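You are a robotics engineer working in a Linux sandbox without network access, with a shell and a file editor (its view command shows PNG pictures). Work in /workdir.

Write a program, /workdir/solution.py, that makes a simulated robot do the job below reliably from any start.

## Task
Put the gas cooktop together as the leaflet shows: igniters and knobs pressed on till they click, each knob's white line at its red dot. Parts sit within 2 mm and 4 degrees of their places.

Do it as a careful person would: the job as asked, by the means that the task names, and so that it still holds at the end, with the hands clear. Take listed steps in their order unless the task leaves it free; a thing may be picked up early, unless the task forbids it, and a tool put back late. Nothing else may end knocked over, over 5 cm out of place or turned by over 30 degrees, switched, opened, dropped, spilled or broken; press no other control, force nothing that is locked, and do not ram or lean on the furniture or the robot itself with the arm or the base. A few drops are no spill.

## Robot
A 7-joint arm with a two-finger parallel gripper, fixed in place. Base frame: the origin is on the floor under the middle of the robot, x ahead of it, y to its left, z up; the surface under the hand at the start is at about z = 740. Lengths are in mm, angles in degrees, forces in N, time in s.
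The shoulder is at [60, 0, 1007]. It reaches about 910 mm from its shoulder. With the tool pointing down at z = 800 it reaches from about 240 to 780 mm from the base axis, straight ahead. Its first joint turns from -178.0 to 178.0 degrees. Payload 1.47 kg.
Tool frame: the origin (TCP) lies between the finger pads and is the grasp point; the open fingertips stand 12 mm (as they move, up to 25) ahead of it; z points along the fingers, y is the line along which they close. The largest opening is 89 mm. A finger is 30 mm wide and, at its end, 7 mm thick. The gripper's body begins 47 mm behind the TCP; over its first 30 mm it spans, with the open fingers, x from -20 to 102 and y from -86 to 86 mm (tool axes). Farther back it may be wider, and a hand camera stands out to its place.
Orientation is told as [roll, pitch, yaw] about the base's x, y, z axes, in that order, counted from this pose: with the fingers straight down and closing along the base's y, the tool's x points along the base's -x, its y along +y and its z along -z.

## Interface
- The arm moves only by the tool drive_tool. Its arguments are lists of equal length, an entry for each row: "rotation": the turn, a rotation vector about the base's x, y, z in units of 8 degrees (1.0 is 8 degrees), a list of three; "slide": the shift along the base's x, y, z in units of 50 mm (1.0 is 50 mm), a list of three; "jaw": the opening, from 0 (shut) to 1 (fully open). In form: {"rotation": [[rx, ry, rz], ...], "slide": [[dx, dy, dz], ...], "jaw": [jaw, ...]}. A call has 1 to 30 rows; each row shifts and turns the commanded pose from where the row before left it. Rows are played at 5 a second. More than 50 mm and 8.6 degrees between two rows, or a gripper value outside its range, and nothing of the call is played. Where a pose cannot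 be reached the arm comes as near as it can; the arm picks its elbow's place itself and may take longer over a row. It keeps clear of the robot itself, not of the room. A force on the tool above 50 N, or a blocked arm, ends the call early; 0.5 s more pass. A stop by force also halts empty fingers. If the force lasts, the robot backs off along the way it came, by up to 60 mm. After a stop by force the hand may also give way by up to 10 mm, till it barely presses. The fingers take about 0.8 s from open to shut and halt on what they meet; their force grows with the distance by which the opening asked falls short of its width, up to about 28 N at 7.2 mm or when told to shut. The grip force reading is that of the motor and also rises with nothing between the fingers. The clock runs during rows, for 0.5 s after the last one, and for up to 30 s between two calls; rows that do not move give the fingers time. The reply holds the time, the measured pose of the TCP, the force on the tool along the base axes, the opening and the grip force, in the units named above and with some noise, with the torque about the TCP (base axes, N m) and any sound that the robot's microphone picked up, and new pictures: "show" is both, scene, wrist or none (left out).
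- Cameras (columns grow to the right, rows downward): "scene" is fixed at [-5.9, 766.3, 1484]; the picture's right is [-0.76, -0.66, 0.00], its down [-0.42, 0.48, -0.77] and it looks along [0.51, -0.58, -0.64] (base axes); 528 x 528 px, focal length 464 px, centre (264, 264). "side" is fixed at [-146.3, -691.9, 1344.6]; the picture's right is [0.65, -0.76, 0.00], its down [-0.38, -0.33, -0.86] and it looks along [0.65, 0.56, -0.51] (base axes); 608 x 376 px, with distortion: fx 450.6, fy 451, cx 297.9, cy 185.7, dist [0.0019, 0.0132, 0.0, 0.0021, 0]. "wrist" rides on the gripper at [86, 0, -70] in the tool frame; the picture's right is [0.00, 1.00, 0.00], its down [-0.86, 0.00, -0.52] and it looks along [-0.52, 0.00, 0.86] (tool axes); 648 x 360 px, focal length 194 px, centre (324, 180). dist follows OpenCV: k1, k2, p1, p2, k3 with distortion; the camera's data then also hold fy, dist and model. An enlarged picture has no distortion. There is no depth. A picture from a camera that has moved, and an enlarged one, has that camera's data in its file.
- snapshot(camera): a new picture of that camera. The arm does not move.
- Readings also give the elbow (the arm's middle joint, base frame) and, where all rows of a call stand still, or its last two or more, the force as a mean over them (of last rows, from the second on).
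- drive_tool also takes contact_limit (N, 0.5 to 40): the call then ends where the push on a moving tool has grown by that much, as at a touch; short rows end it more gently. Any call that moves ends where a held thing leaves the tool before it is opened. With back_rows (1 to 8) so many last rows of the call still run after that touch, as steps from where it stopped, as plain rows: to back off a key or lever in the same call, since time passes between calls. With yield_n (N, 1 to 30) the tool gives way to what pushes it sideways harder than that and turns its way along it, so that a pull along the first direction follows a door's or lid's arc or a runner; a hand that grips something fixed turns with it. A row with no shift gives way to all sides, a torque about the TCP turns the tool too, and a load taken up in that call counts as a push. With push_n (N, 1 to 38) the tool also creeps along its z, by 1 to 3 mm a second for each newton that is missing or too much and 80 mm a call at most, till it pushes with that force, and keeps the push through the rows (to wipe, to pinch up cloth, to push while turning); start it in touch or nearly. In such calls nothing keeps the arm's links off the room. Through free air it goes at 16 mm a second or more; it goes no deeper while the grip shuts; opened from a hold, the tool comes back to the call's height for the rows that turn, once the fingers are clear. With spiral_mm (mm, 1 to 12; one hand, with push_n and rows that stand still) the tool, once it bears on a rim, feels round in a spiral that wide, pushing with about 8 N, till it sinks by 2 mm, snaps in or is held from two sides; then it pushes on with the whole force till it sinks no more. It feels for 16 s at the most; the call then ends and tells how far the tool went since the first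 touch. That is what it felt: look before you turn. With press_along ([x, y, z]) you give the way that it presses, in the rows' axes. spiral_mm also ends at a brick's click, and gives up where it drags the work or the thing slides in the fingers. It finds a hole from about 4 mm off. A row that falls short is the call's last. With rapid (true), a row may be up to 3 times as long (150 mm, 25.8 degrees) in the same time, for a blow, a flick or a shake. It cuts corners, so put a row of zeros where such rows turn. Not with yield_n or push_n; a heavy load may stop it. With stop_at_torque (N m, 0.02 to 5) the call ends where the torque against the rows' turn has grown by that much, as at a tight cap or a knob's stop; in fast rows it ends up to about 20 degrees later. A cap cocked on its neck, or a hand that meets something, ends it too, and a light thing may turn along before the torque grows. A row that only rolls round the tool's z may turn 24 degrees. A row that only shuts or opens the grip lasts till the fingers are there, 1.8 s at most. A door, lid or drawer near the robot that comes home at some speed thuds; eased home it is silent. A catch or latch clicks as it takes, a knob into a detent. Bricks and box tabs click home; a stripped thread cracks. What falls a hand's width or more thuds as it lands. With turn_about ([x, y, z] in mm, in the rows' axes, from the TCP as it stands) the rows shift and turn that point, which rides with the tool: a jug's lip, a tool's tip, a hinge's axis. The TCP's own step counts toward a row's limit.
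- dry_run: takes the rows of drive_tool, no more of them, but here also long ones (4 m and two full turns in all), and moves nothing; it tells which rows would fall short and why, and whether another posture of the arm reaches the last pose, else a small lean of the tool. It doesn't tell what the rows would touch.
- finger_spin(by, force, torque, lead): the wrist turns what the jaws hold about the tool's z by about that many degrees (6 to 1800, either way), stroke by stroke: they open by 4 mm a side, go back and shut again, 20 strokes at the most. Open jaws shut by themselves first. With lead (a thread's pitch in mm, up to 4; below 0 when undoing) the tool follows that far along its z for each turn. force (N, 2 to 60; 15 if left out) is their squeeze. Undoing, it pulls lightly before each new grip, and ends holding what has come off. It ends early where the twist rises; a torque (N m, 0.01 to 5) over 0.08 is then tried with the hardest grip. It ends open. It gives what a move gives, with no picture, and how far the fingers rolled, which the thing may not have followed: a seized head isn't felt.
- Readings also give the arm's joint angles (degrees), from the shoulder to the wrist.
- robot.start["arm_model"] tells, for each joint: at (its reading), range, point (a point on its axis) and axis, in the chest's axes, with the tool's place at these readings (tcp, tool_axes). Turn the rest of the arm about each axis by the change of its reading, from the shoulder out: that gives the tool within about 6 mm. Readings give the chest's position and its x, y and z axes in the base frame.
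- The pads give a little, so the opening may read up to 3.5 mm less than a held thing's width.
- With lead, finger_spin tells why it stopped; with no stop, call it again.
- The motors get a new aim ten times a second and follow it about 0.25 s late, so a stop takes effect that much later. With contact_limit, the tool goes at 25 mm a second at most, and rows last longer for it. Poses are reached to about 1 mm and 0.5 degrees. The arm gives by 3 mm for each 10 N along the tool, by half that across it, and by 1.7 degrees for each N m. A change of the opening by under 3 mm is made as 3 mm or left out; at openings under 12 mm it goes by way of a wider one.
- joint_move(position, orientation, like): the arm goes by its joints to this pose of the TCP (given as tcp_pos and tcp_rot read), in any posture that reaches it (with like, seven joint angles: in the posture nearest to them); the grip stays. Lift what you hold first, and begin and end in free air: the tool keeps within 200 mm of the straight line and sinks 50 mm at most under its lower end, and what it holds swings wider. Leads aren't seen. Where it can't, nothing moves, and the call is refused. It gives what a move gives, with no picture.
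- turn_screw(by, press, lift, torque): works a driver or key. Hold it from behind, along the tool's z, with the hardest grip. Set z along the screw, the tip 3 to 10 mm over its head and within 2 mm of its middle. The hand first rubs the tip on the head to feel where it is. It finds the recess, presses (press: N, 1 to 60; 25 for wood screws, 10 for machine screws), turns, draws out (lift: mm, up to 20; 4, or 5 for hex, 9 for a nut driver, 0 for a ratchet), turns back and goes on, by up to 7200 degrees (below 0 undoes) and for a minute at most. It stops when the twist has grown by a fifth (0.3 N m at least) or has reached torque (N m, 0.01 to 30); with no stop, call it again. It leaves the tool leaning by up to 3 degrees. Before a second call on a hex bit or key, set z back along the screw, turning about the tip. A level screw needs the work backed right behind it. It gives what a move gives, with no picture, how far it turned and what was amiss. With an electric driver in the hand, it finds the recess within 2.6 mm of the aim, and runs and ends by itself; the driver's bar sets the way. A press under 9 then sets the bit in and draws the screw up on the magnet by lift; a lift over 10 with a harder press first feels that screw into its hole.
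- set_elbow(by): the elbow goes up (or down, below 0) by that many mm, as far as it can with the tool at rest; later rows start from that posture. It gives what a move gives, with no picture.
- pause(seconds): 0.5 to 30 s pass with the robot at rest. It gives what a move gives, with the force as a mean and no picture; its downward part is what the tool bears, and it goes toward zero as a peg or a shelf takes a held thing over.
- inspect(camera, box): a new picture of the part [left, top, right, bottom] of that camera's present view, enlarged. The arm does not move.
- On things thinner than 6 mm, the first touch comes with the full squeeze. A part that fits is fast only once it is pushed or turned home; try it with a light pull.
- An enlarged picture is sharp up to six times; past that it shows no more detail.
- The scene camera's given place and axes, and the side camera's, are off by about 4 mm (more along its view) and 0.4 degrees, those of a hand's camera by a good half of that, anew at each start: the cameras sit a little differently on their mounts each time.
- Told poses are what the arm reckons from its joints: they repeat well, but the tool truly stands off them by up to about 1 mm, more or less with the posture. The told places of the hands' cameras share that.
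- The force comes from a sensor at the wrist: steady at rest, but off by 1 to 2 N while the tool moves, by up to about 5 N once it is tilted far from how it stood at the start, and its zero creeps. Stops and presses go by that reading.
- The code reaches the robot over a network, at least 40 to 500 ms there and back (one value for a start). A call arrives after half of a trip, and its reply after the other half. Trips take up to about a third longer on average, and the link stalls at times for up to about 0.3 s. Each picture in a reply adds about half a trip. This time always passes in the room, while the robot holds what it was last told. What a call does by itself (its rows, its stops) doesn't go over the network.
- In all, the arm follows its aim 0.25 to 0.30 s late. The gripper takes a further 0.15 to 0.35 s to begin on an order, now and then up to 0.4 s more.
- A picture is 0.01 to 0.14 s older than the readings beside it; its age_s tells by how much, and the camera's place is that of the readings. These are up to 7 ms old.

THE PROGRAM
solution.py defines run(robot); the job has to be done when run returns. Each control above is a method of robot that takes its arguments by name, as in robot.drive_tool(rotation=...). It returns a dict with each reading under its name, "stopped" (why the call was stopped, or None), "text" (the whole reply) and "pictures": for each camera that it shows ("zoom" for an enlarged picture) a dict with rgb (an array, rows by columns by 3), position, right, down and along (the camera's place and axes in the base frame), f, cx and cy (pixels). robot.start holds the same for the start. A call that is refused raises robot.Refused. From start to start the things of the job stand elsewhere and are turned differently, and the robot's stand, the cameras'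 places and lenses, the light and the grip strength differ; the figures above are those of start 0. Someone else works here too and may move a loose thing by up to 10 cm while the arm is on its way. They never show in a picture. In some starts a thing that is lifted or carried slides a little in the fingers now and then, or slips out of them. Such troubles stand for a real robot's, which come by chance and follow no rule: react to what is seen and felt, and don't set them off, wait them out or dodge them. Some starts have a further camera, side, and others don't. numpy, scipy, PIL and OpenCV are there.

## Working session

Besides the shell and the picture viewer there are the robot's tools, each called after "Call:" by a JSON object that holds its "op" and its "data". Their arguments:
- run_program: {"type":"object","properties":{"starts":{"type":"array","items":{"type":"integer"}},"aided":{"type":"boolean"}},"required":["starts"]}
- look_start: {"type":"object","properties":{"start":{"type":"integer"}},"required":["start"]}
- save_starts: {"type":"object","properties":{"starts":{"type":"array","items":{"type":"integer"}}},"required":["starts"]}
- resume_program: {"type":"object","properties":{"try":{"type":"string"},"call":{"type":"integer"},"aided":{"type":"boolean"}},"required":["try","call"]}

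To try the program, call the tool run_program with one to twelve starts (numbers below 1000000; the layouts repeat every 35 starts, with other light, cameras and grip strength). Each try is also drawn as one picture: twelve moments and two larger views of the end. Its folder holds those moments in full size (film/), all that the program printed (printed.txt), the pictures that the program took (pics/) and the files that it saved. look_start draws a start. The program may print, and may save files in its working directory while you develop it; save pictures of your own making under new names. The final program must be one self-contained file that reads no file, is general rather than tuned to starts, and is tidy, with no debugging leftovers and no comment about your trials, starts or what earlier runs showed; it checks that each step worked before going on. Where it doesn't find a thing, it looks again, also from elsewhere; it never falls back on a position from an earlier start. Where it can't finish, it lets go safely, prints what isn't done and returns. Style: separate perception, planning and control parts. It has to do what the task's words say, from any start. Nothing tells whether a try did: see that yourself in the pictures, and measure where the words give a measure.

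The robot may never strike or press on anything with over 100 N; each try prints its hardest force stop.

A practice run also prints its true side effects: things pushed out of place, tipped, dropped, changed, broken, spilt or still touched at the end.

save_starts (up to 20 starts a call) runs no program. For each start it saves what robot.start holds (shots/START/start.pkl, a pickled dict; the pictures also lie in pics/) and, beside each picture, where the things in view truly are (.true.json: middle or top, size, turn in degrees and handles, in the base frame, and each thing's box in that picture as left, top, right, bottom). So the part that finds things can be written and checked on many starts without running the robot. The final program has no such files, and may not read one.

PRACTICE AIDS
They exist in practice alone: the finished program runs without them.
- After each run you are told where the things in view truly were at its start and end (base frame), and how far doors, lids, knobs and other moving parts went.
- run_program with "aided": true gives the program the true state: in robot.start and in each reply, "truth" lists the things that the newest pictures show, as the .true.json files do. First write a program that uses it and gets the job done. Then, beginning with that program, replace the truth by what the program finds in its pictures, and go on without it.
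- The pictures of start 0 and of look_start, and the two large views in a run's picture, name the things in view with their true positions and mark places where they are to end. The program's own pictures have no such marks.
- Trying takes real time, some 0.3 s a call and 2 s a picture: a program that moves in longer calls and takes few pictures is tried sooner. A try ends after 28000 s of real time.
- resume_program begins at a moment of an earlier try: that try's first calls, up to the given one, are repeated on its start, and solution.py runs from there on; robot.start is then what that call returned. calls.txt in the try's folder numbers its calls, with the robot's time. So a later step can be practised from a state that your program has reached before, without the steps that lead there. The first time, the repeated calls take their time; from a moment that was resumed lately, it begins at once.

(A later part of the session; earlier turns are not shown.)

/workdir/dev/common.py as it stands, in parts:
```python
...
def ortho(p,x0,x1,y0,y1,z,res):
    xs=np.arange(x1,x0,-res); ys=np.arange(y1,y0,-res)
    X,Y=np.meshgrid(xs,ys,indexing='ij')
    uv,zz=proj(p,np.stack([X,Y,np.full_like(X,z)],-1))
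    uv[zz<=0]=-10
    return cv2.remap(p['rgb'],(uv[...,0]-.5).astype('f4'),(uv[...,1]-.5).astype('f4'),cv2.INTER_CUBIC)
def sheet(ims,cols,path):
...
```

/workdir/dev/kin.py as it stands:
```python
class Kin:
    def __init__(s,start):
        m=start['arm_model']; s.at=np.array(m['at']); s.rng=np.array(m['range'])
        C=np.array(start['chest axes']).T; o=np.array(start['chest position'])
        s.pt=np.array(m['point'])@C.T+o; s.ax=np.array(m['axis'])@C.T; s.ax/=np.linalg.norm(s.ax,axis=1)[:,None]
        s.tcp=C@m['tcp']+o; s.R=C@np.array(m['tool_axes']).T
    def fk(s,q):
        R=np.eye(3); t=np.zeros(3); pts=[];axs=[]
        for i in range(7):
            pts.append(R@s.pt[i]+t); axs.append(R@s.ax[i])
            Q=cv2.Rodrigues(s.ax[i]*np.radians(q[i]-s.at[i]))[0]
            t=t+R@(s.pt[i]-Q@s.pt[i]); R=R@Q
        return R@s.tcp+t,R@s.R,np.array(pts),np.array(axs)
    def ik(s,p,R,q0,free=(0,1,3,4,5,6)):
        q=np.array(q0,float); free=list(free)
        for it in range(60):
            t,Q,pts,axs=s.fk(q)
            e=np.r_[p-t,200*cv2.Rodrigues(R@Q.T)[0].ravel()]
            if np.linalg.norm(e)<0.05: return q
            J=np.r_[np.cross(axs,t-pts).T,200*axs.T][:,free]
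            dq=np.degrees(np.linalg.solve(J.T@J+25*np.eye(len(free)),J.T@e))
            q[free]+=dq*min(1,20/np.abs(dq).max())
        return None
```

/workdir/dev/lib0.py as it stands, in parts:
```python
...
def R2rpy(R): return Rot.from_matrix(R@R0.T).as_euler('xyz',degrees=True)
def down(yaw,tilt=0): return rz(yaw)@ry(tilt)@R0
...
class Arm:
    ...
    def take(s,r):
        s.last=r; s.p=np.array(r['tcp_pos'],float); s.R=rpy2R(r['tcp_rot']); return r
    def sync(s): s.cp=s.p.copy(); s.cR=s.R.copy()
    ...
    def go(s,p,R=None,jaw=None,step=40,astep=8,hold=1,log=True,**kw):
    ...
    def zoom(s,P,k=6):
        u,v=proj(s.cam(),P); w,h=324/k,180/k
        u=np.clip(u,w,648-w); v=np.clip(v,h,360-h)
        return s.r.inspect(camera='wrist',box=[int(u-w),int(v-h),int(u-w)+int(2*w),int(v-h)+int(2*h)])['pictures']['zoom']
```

View /workdir/pics/a.png

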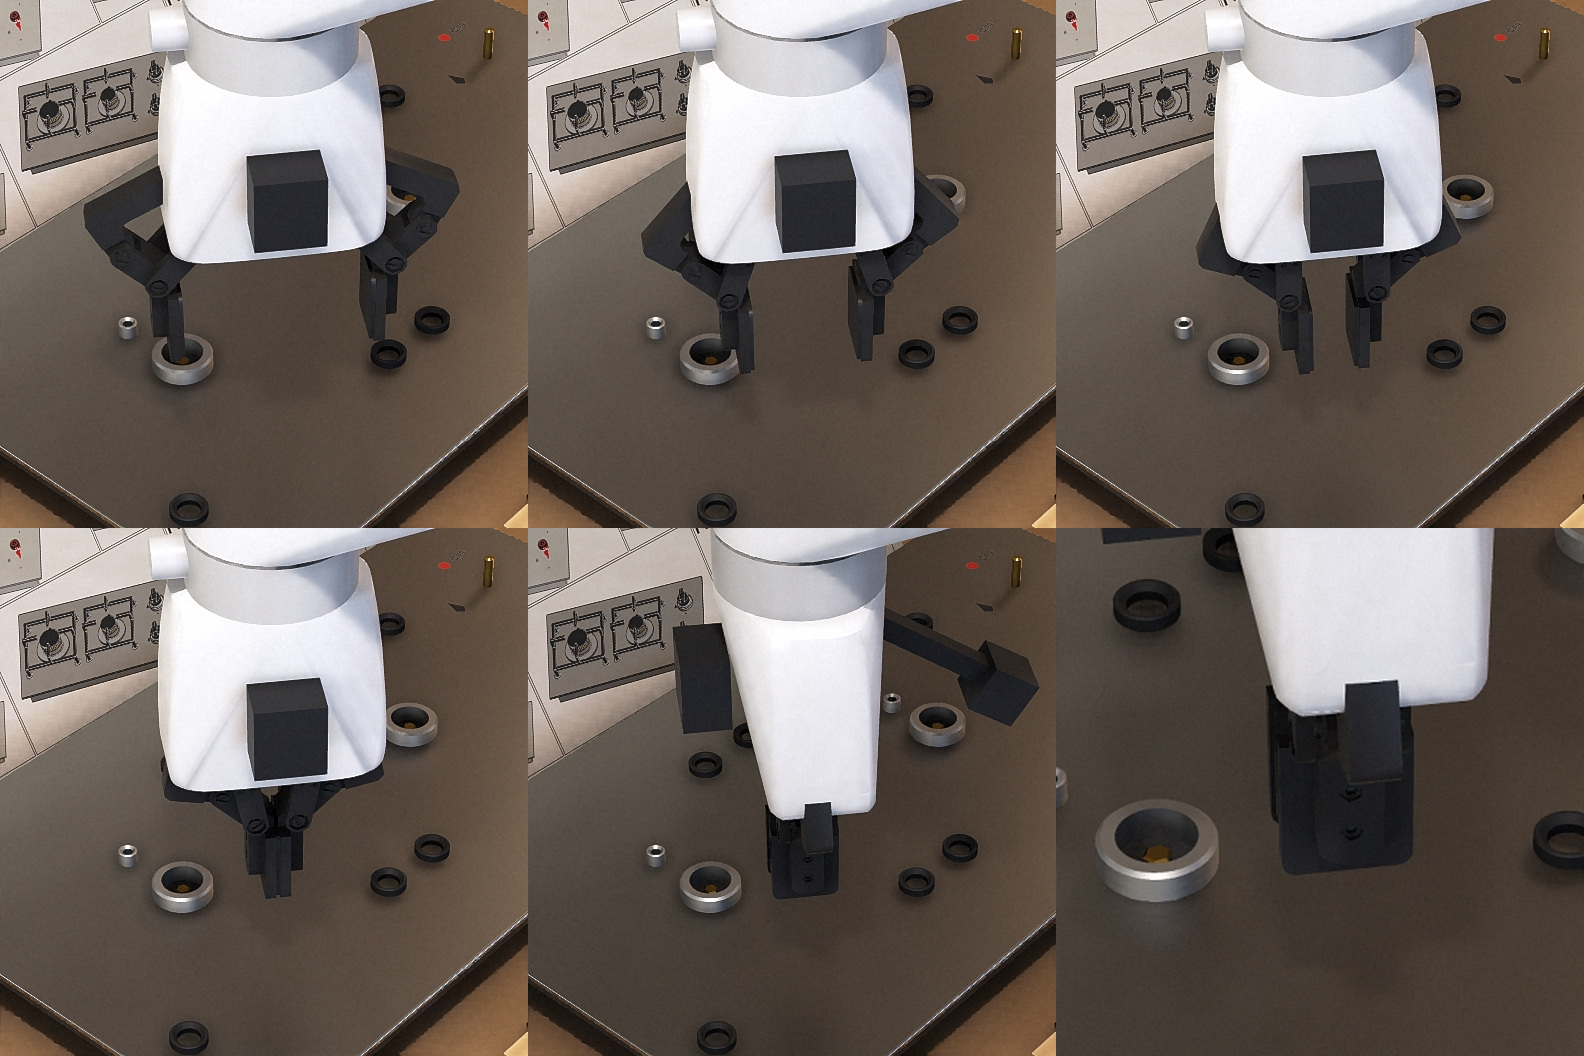

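View /workdir/pics/b.png

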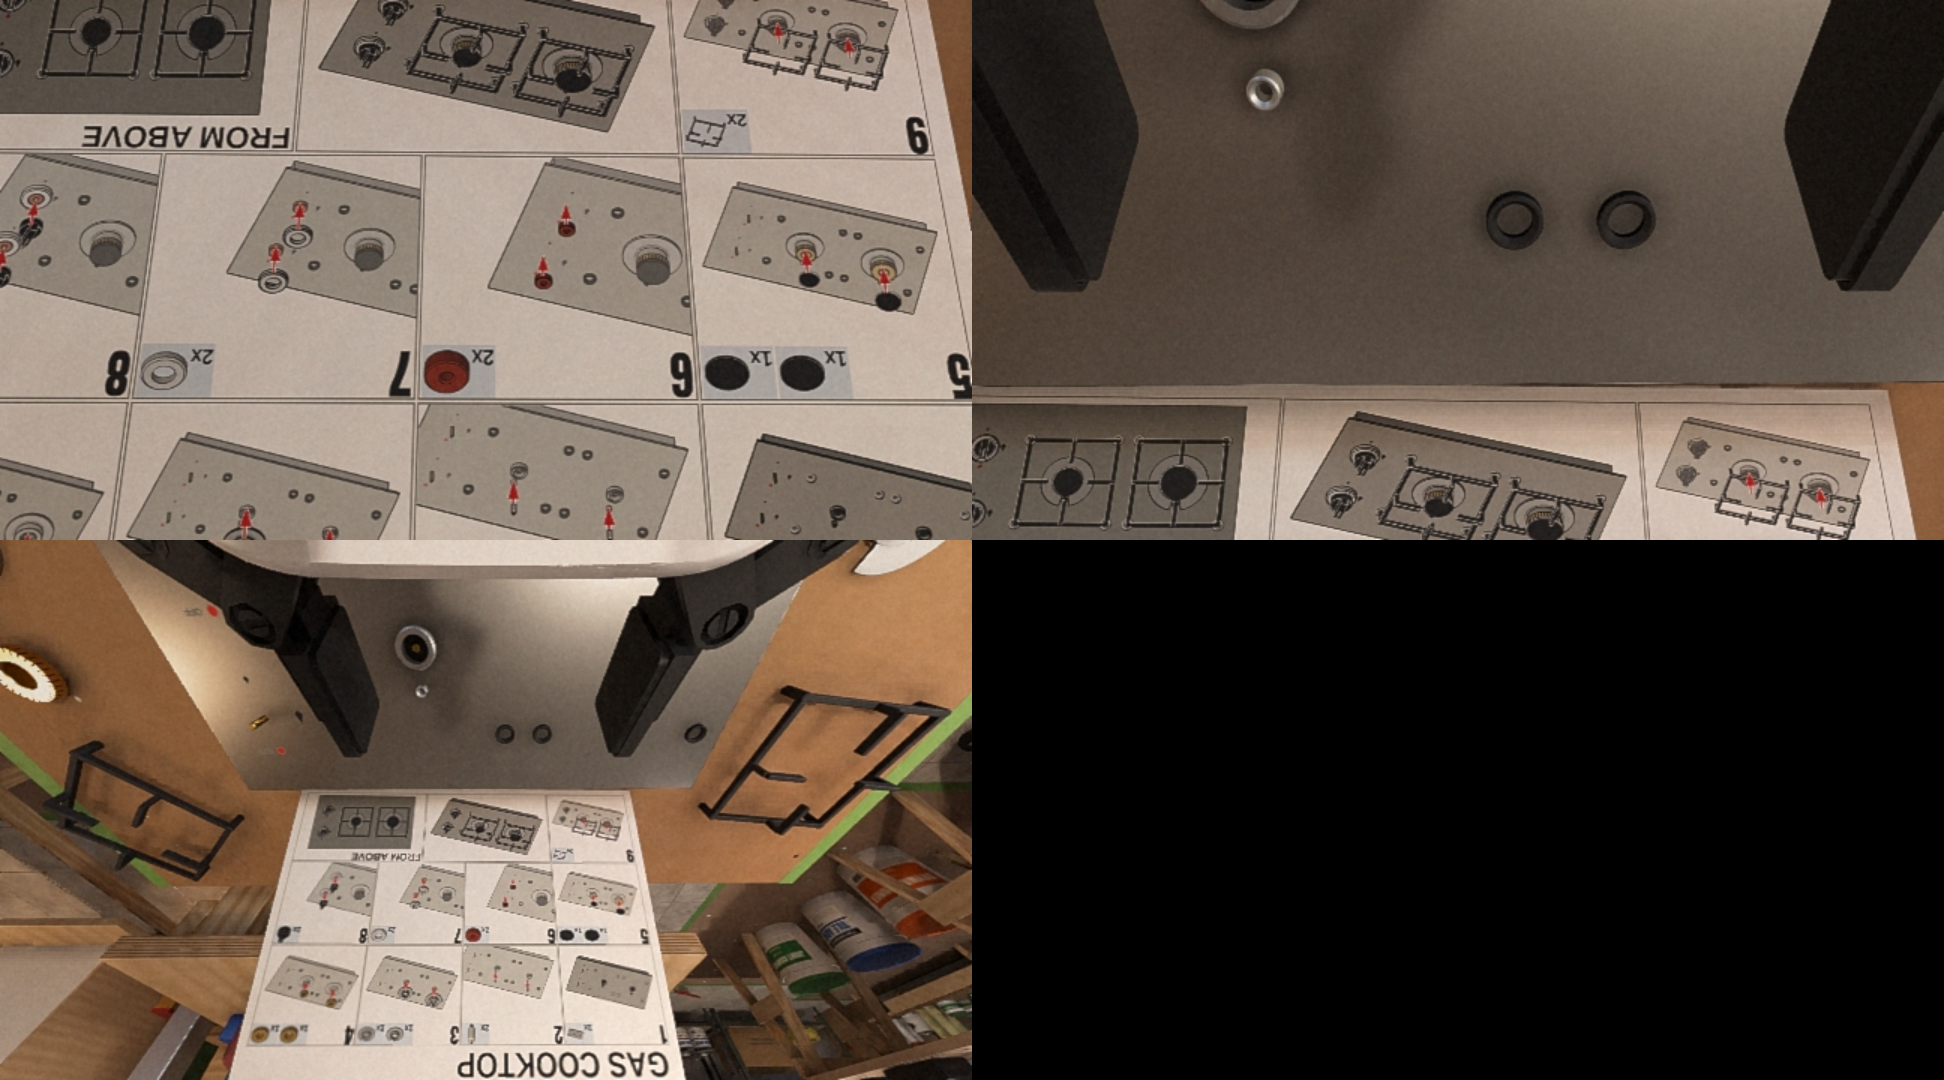

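```bash
cd /workdir; cat > dev/e3.py <<'EOF'
import pickle
def run(robot):
    a=Arm(robot); k=Kin(robot.start); D=[]
    def jm(p,R,q0=None):
        p=np.array(p,float); q1=np.degrees(np.arctan2(p[1],p[0]-60)); yaw=np.degrees(np.arctan2(-R[0,1],R[1,1]))
        q=k.ik(p,R,[q1,10,0,120,0,50,(q1-yaw)%360-180])
        r=a.take(robot.joint_move(position=p.tolist(),orientation=R2rpy(R).tolist(),like=q.tolist())); a.sync()
    def shot(tag,P,z):
        r=a.take(robot.pause(seconds=0.5))
        p=a.zoom(P,z) if z>1 else robot.snapshot(camera='wrist')['pictures']['wrist']
        D.append((tag,p,a.p.copy(),a.R.copy(),r['joint angles']))
    def around(tag,P,h,z,yaws,back=0,base=None):
        P=np.array(P,float); az=np.degrees(np.arctan2(P[1],P[0]-60)) if base is None else base
        for i,y in enumerate(yaws):
            R=down(az+y); p=P+[0,0,h]-R[:,0]*back
            if i==0:
                a.go([a.p[0],a.p[1],max(a.p[2],900)],log=False); jm([p[0],p[1],max(p[2],900)],R)
            a.go(p,R,log=False); shot(tag,P,z)
    jm([500,0,1000],down(180))
    around('cal',[600,10,780],80,1,[60,120,180,240,300])
    around('cal',[600,60,780],200,1,[60,120,180,240,300])
    around('post',[625,-2,785],60,4,[90,180,270])
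    around('post',[625,175,785],60,4,[90,180,270])
    around('stem',[560,-175,785],60,3,[90,180,270])
    around('stem',[660,-175,785],60,3,[90,180,270])
    around('cup',[535,85,785],60,4,[90,180,270])
    for tag,P,z in (('sbase',[483,-366,749],2),('scrown',[596,-382,749],3),('scap',[382,-449,747],3),('collar',[369,-253,745],3),('seal',[388,-149,745],6),('ign',[331,174,744],6),('block',[370,90,757],2),('knob',[353,377,753],4),('lbase',[473,380,749],2),('lcrown',[464,528,749],3),('lcap',[361,513,747],3)):
        around(tag,P,75,z,[90,270])
        around(tag,P,75,z,[180],back=60)
        around(tag,P,75,z,[90],back=-80 if tag not in('lcrown','lcap','scrown') else -50)
    for y in (180,120,240):
        a.go([a.p[0],a.p[1],920],log=False); R=down(35+y); jm([610,370,900],R); shot('pan',[701,439,766],1)
    pickle.dump(D,open('geo.pkl','wb'))
    a.go([a.p[0],a.p[1],920],log=False); jm([490,100,850],down(180))
    for jaw,step in ((0,1),(9,1),(20,0.5),(40,1),(50,2),(89,1)):
        tip=12+np.sqrt(55**2-(35.465-(88.8-jaw)/2)**2)-42.039
        a.go([490,100,780+tip+6],down(180),jaw=jaw,hold=8,log=False)
        r=a.go([490,100,780+tip-6],step=step,contact_limit=3,hold=0,log=False); z=a.p[2]
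        r2=a.take(robot.pause(seconds=0.5)); print('touch',jaw,step,round(z-tip,2),r['contact_force'],round(a.p[2]-tip,2),r2['contact_force'],r['stopped'][:70])
        a.go([490,100,780+tip+20],log=False)
EOF
cat dev/lib0.py dev/kin.py dev/e3.py > solution.py
```

```text
(no output)
```

Call:
{"op": "run_program", "data": {"starts": [0]}}

```text
start 0: the program ran to its end; ended at 563 s after 326 calls; force stops 1, the hardest at 50 N; side effects: none; picture: runs/006_start0/film.png
truly, at the start (base frame, mm): large burner base middle [473.0, 380.0, 749.0], turned -119.0 degrees; large burner crown middle [464.0, 528.0, 749.0], turned -164.0 degrees; large burner cap middle [361.0, 513.0, 747.0], turned -141.0 degrees; pan support middle [701.0, 439.0, 766.0], turned -6.0 degrees; knob seal middle [388.0, -149.0, 744.0], turned 103.0 degrees; knob collar middle [380.0, 6.0, 745.0], turned 168.0 degrees; small burner base middle [483.0, -366.0, 749.0], turned 165.0 degrees; small burner crown middle [596.0, -382.0, 749.0], turned -91.0 degrees; small burner cap middle [382.0, -449.0, 747.0], turned 179.0 degrees; pan support middle [783.0, -391.0, 766.0], turned -47.0 degrees; knob seal middle [392.0, 196.0, 744.0], turned -81.0 degrees; knob collar middle [369.0, -253.0, 745.0], turned 128.0 degrees; igniter middle [331.0, 174.0, 744.0], turned -79.0 degrees; burner knob middle [353.0, 377.0, 753.0], turned 28.0 degrees; igniter middle [396.0, 107.0, 744.0], turned 97.0 degrees; burner knob middle [386.0, 266.0, 753.0], turned 172.0 degrees
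truly, at the end (base frame, mm): large burner base middle [473.0, 380.0, 749.0], turned -119.0 degrees; large burner crown middle [464.0, 528.0, 749.0], turned -164.0 degrees; large burner cap middle [361.0, 513.0, 747.0], turned -141.0 degrees; pan support middle [701.0, 439.0, 766.0], turned -6.0 degrees; knob seal middle [388.0, -149.0, 744.0], turned 103.0 degrees; knob collar middle [380.0, 6.0, 745.0], turned 168.0 degrees; small burner base middle [483.0, -366.0, 749.0], turned 165.0 degrees; small burner crown middle [596.0, -382.0, 749.0], turned -91.0 degrees; small burner cap middle [382.0, -449.0, 747.0], turned 179.0 degrees; pan support middle [783.0, -391.0, 766.0], turned -47.0 degrees; knob seal middle [392.0, 196.0, 744.0], turned -81.0 degrees; knob collar middle [369.0, -253.0, 745.0], turned 128.0 degrees; igniter middle [331.0, 174.0, 744.0], turned -79.0 degrees; burner knob middle [353.0, 377.0, 753.0], turned 28.0 degrees; burner knob middle [386.0, 266.0, 753.0], turned 172.0 degrees; gas cooktop middle [570.0, 42.0, 770.0], turned -90.0 degrees
touch 0 1 780.17 [-0.7, -0.2, 0.3] 780.17 [-0.2, -0.3, 0.2] stopped in row 10: the force on the tool changed by as much as was ask
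touch 9 1 785.12 [-0.4, 0.0, 0.6] 785.12 [-0.3, -0.1, 0.1] stopped in row 4: the force on the tool changed by as much as was aske
touch 20 0.5 785.15 [-0.4, -0.1, 0.3] 785.15 [-0.2, 0.0, 0.0] stopped in row 7: the force on the tool changed by as much as was aske
touch 40 1 785.16 [-0.1, -0.2, 0.0] 785.16 [-0.2, -0.1, 0.0] stopped in row 4: the force on the tool changed by as much as was aske
touch 50 2 784.84 [-0.4, -0.1, 0.1] 784.84 [-0.2, -0.2, 0.1] stopped in row 3: the force on the tool changed by as much as was aske
touch 89 1 780.29 [-0.7, -0.5, 1.0] 780.29 [-0.7, -0.2, 0.6] stopped in row 18: the force on the tool changed by as much as was ask
```

```bash
cd /workdir; ls runs/006_start0; grep -n -i "stop\|force" runs/006_start0/calls.txt | head; cat > dev/g1.py <<'EOF'
from common import *
D=pickle.load(open('../runs/006_start0/geo.pkl','rb'))
print([(i,d[0]) for i,d in enumerate(D)])
ims=[d[1]['rgb'][:,124:524] for d in D if d[0] in('post','stem','cup')]
sheet(ims,5,'../pics/a.png')
ims=[d[1]['rgb'][:,124:524] for d in D if d[0] in('sbase','scrown','scap','collar','seal','knob')]
sheet(ims,4,'../pics/b.png')
EOF
cd dev; python3 g1.py
```

```text
calls.txt
film
film.png
geo.pkl
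pics
printed.txt
solution.py
[(0, 'cal'), (1, 'cal'), (2, 'cal'), (3, 'cal'), (4, 'cal'), (5, 'cal'), (6, 'cal'), (7, 'cal'), (8, 'cal'), (9, 'cal'), (10, 'post'), (11, 'post'), (12, 'post'), (13, 'post'), (14, 'post'), (15, 'post'), (16, 'stem'), (17, 'stem'), (18, 'stem'), (19, 'stem'), (20, 'stem'), (21, 'stem'), (22, 'cup'), (23, 'cup'), (24, 'cup'), (25, 'sbase'), (26, 'sbase'), (27, 'sbase'), (28, 'sbase'), (29, 'scrown'), (30, 'scrown'), (31, 'scrown'), (32, 'scrown'), (33, 'scap'), (34, 'scap'), (35, 'scap'), (36, 'scap'), (37, 'collar'), (38, 'collar'), (39, 'collar'), (40, 'collar'), (41, 'seal'), (42, 'seal'), (43, 'seal'), (44, 'seal'), (45, 'ign'), (46, 'ign'), (47, 'ign'), (48, 'ign'), (49, 'block'), (50, 'block'), (51, 'block'), (52, 'block'), (53, 'knob'), (54, 'knob'), (55, 'knob'), (56, 'knob'), (57, 'lbase'), (58, 'lbase'), (59, 'lbase'), (60, 'lbase'), (61, 'lcrown'), (62, 'lcrown'), (63, 'lcrown'), (64, 'lcrown'), (65, 'lcap'), (66, 'lcap'), (67, 'lcap'), (68, 'lcap'), (69, 'pan'), (70, 'pan'), (71, 'pan')]
```

View /workdir/pics/a.png

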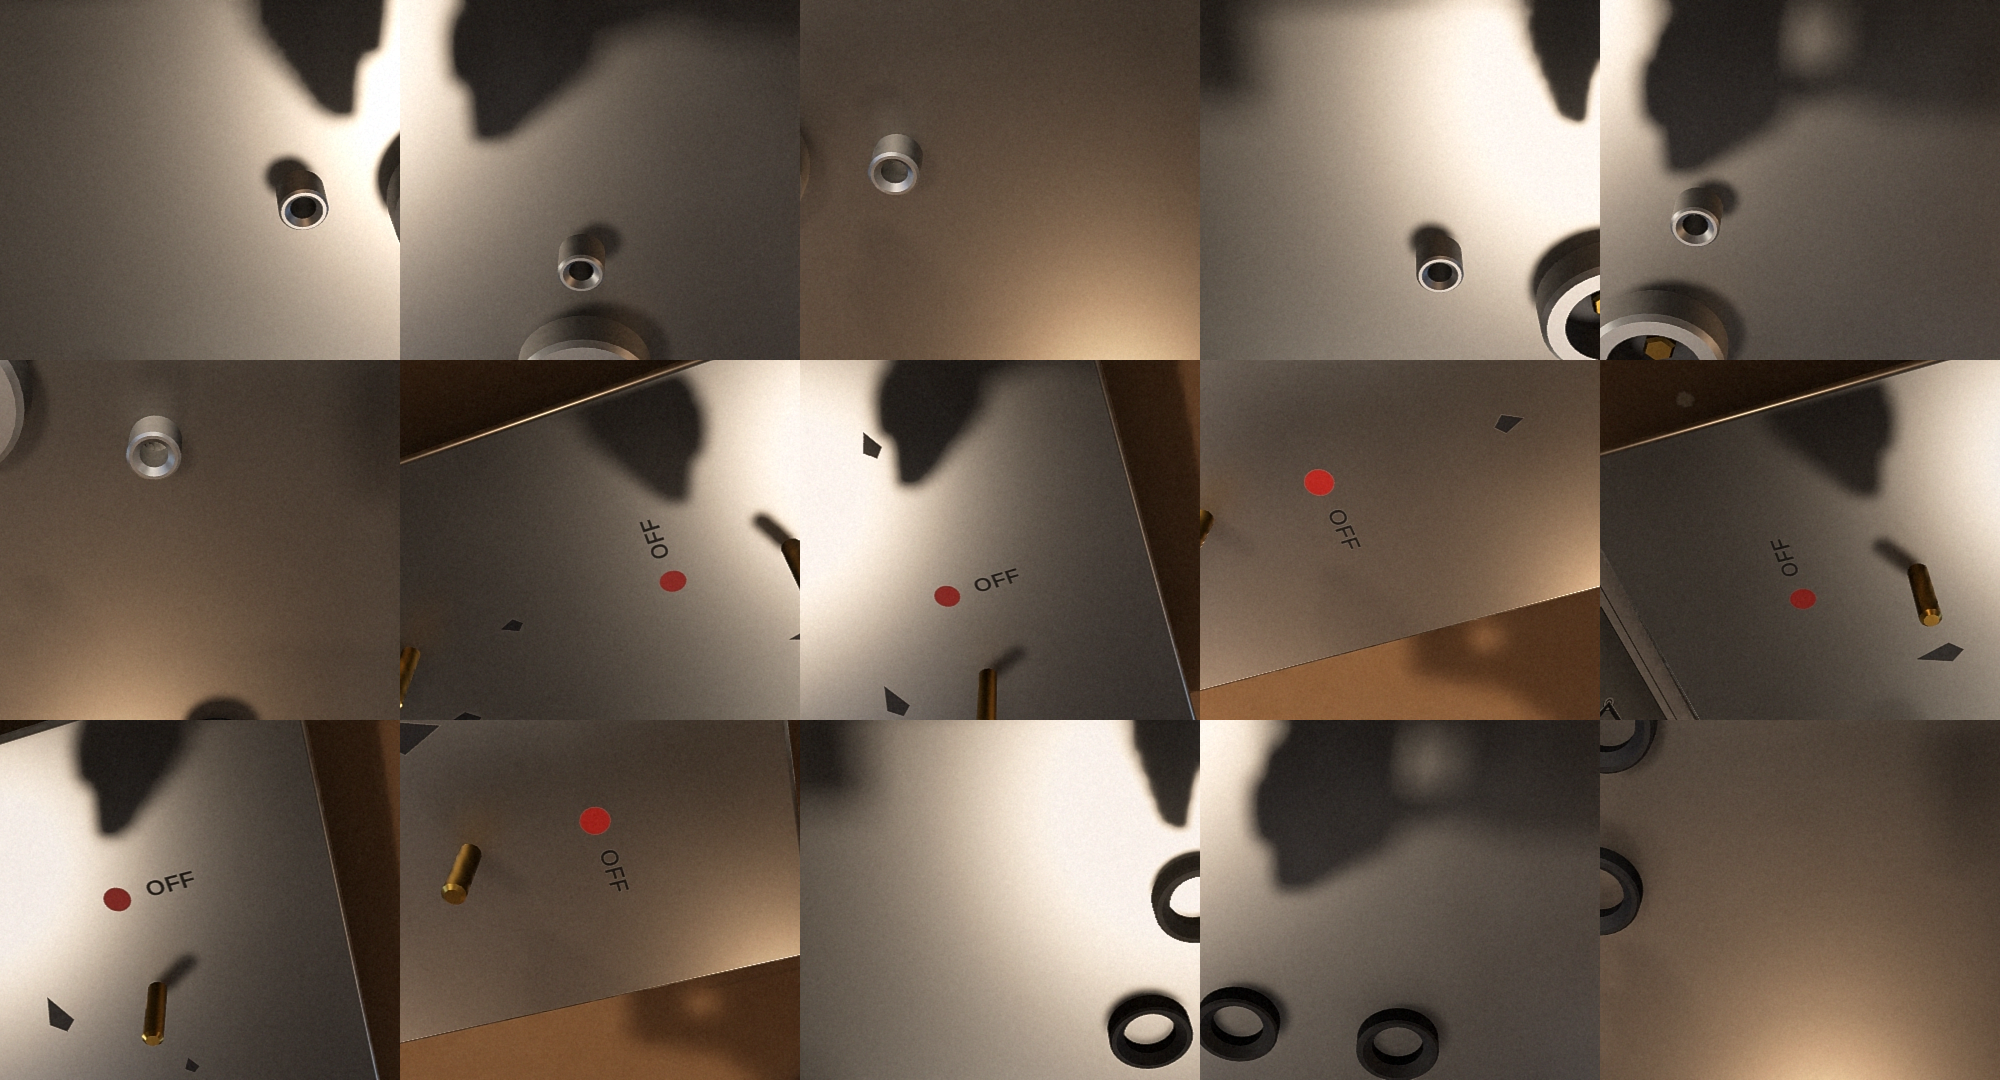

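View /workdir/pics/b.png

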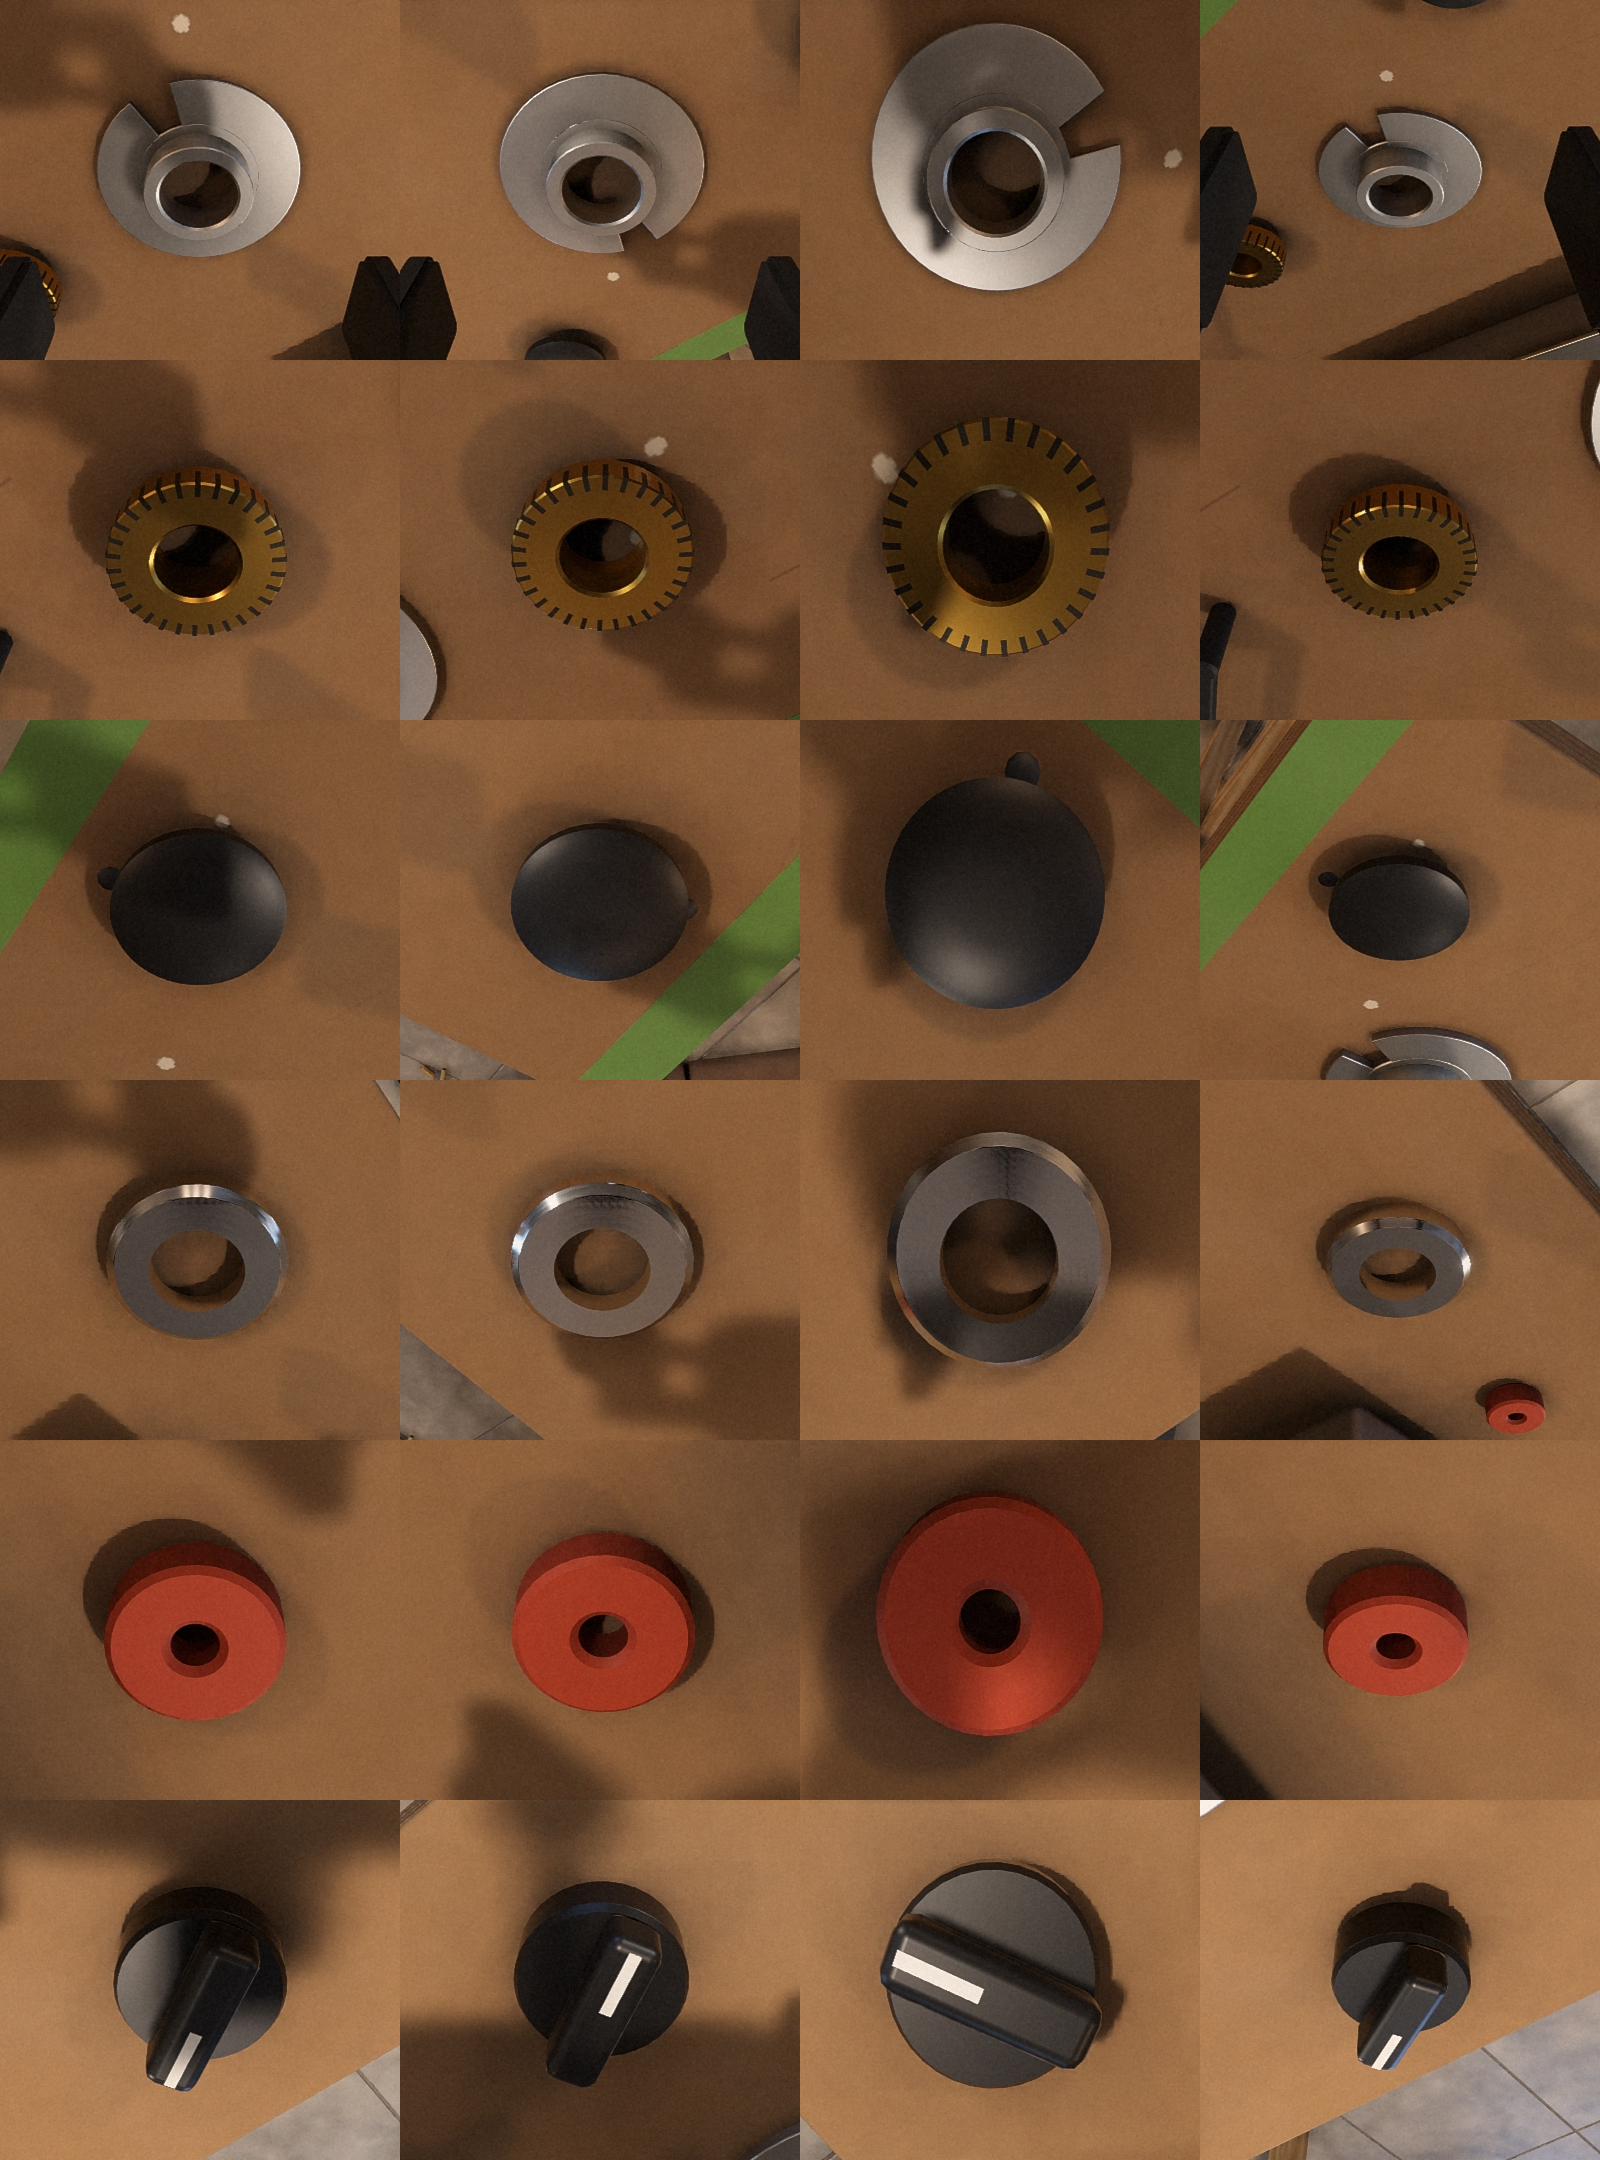

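```bash
cd /workdir/dev; cat > g2.py <<'EOF'
from common import *
D=pickle.load(open('../runs/006_start0/geo.pkl','rb'))
def grid(im,x0,x1,y0,y1,res,st):
    im=im.copy()
    for x in np.arange(np.ceil(x0/st)*st,x1,st):
        r=int((x1-x)/res); im[r,:]=im[r,:]*0.6+np.array([0,100,100]); cv2.putText(im,str(int(x)),(0,r),0,0.4,(0,255,255))
    for y in np.arange(np.ceil(y0/st)*st,y1,st):
        c=min(int((y1-y)/res),im.shape[1]-1); im[:,c]=im[:,c]*0.6+np.array([0,100,100]); cv2.putText(im,str(int(y)),(c,10),0,0.4,(0,255,255))
    return im
a=grid(ortho(D[7][1],400,740,-230,320,780,0.5),400,740,-230,320,0.5,20)
b=grid(ortho(D[69][1],590,820,320,560,772,0.33),590,820,320,560,0.33,20)
c=np.vstack([D[i][1]['rgb'] for i in (69,70)])
e=np.vstack([D[i][1]['rgb'] for i in (71,52)])
W=np.zeros((1420,1900,3),np.uint8); W[:a.shape[0],:a.shape[1]]=a; W[:b.shape[0],1120:1120+b.shape[1]]=b; W[700:,:648]=c; W[700:,648:1296]=e
W[700:1060,1296:1896]=D[47][1]['rgb'][:,24:624]; W[1060:,1296:1896]=D[48][1]['rgb'][:,24:624]
Image.fromarray(W).save('../pics/a.png')
EOF
python3 g2.py
```

```text
Traceback (most recent call last):
  File "/workdir/dev/g2.py", line 10, in <module>
    a=grid(ortho(D[7][1],400,740,-230,320,780,0.5),400,740,-230,320,0.5,20)
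  File "/workdir/dev/g2.py", line 6, in grid
    r=int((x1-x)/res); im[r,:]=im[r,:]*0.6+np.array([0,100,100]); cv2.putText(im,str(int(x)),(0,r),0,0.4,(0,255,255))
                               ~~^^^^^
IndexError: index 680 is out of bounds for axis 0 with size 680
```

View /workdir/pics/a.png

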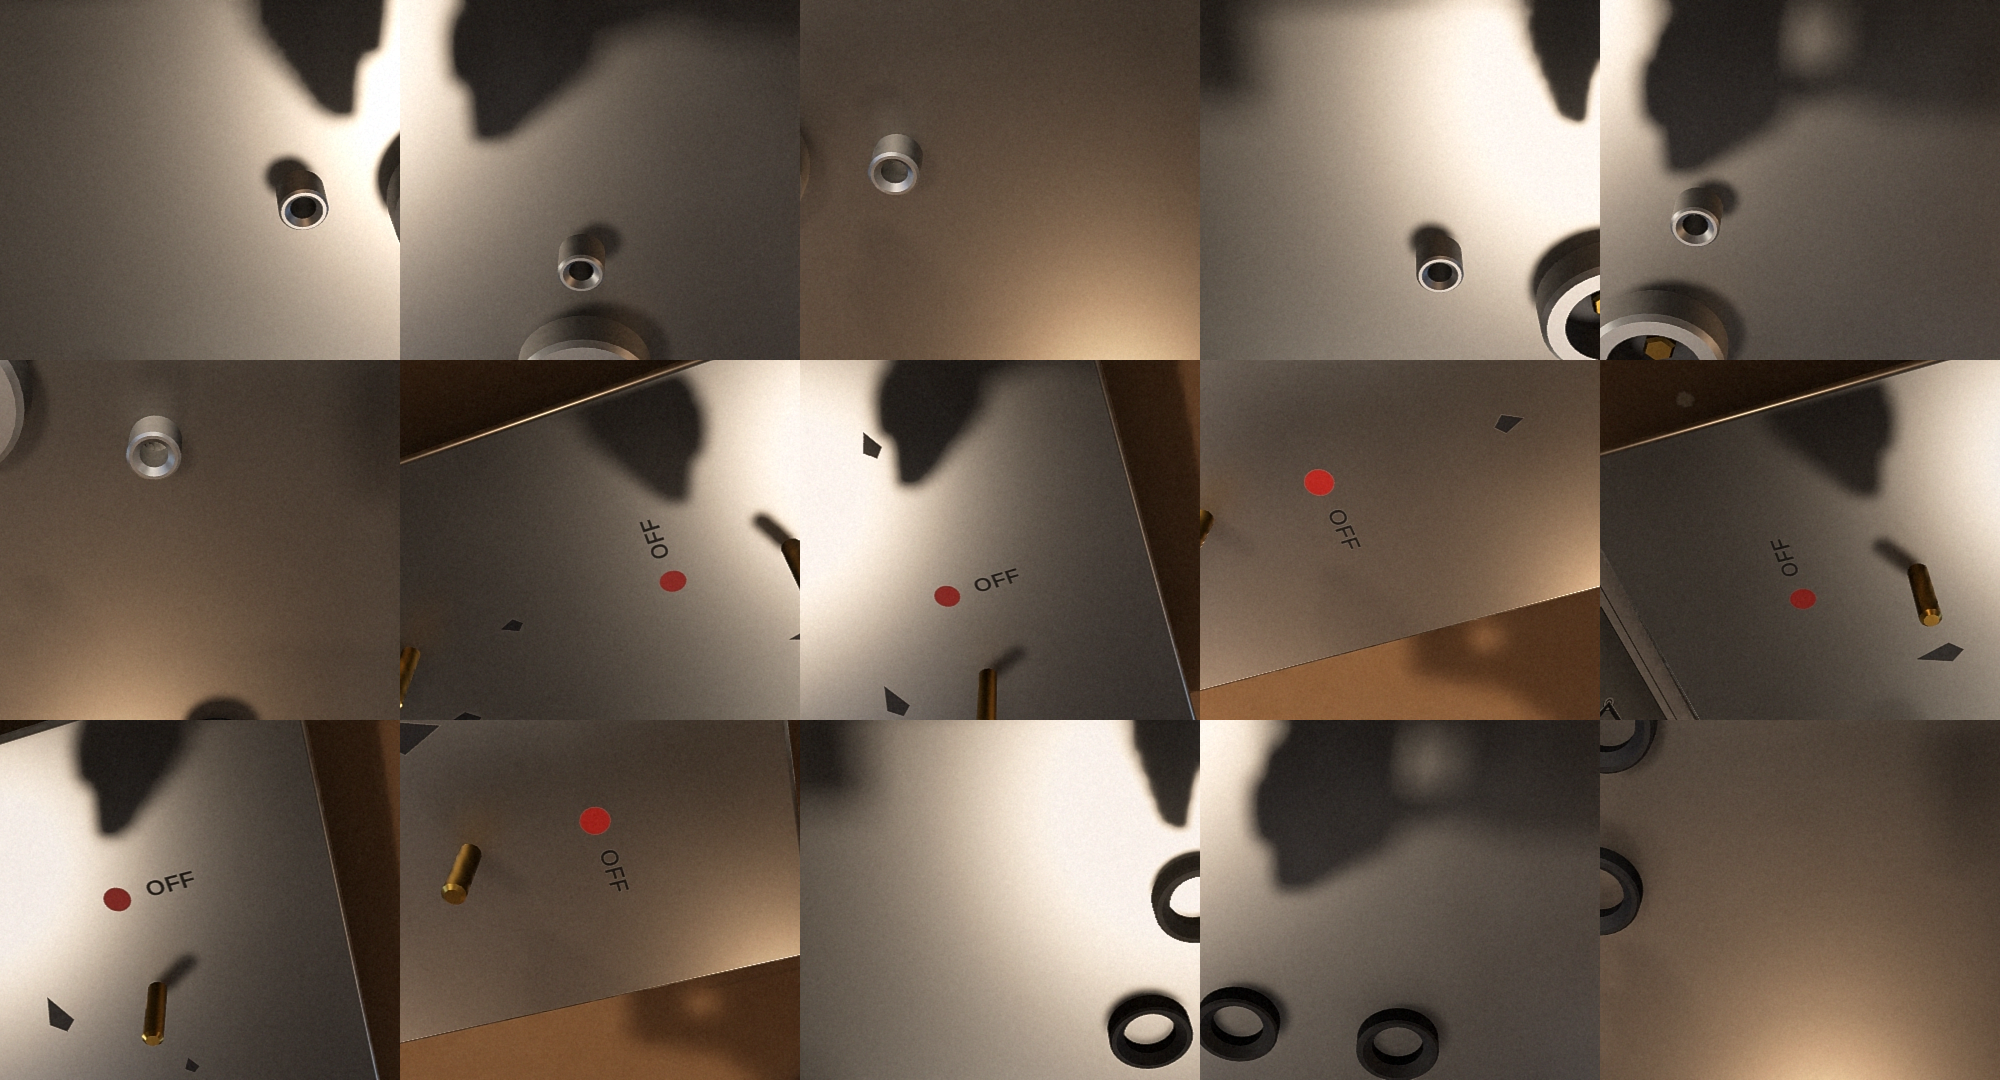

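```bash
cd /workdir/dev; sed -i 's|r=int((x1-x)/res);|r=min(int((x1-x)/res),im.shape[0]-1);|' g2.py; rm ../pics/a.png; python3 g2.py
```

```text
(no output)
```

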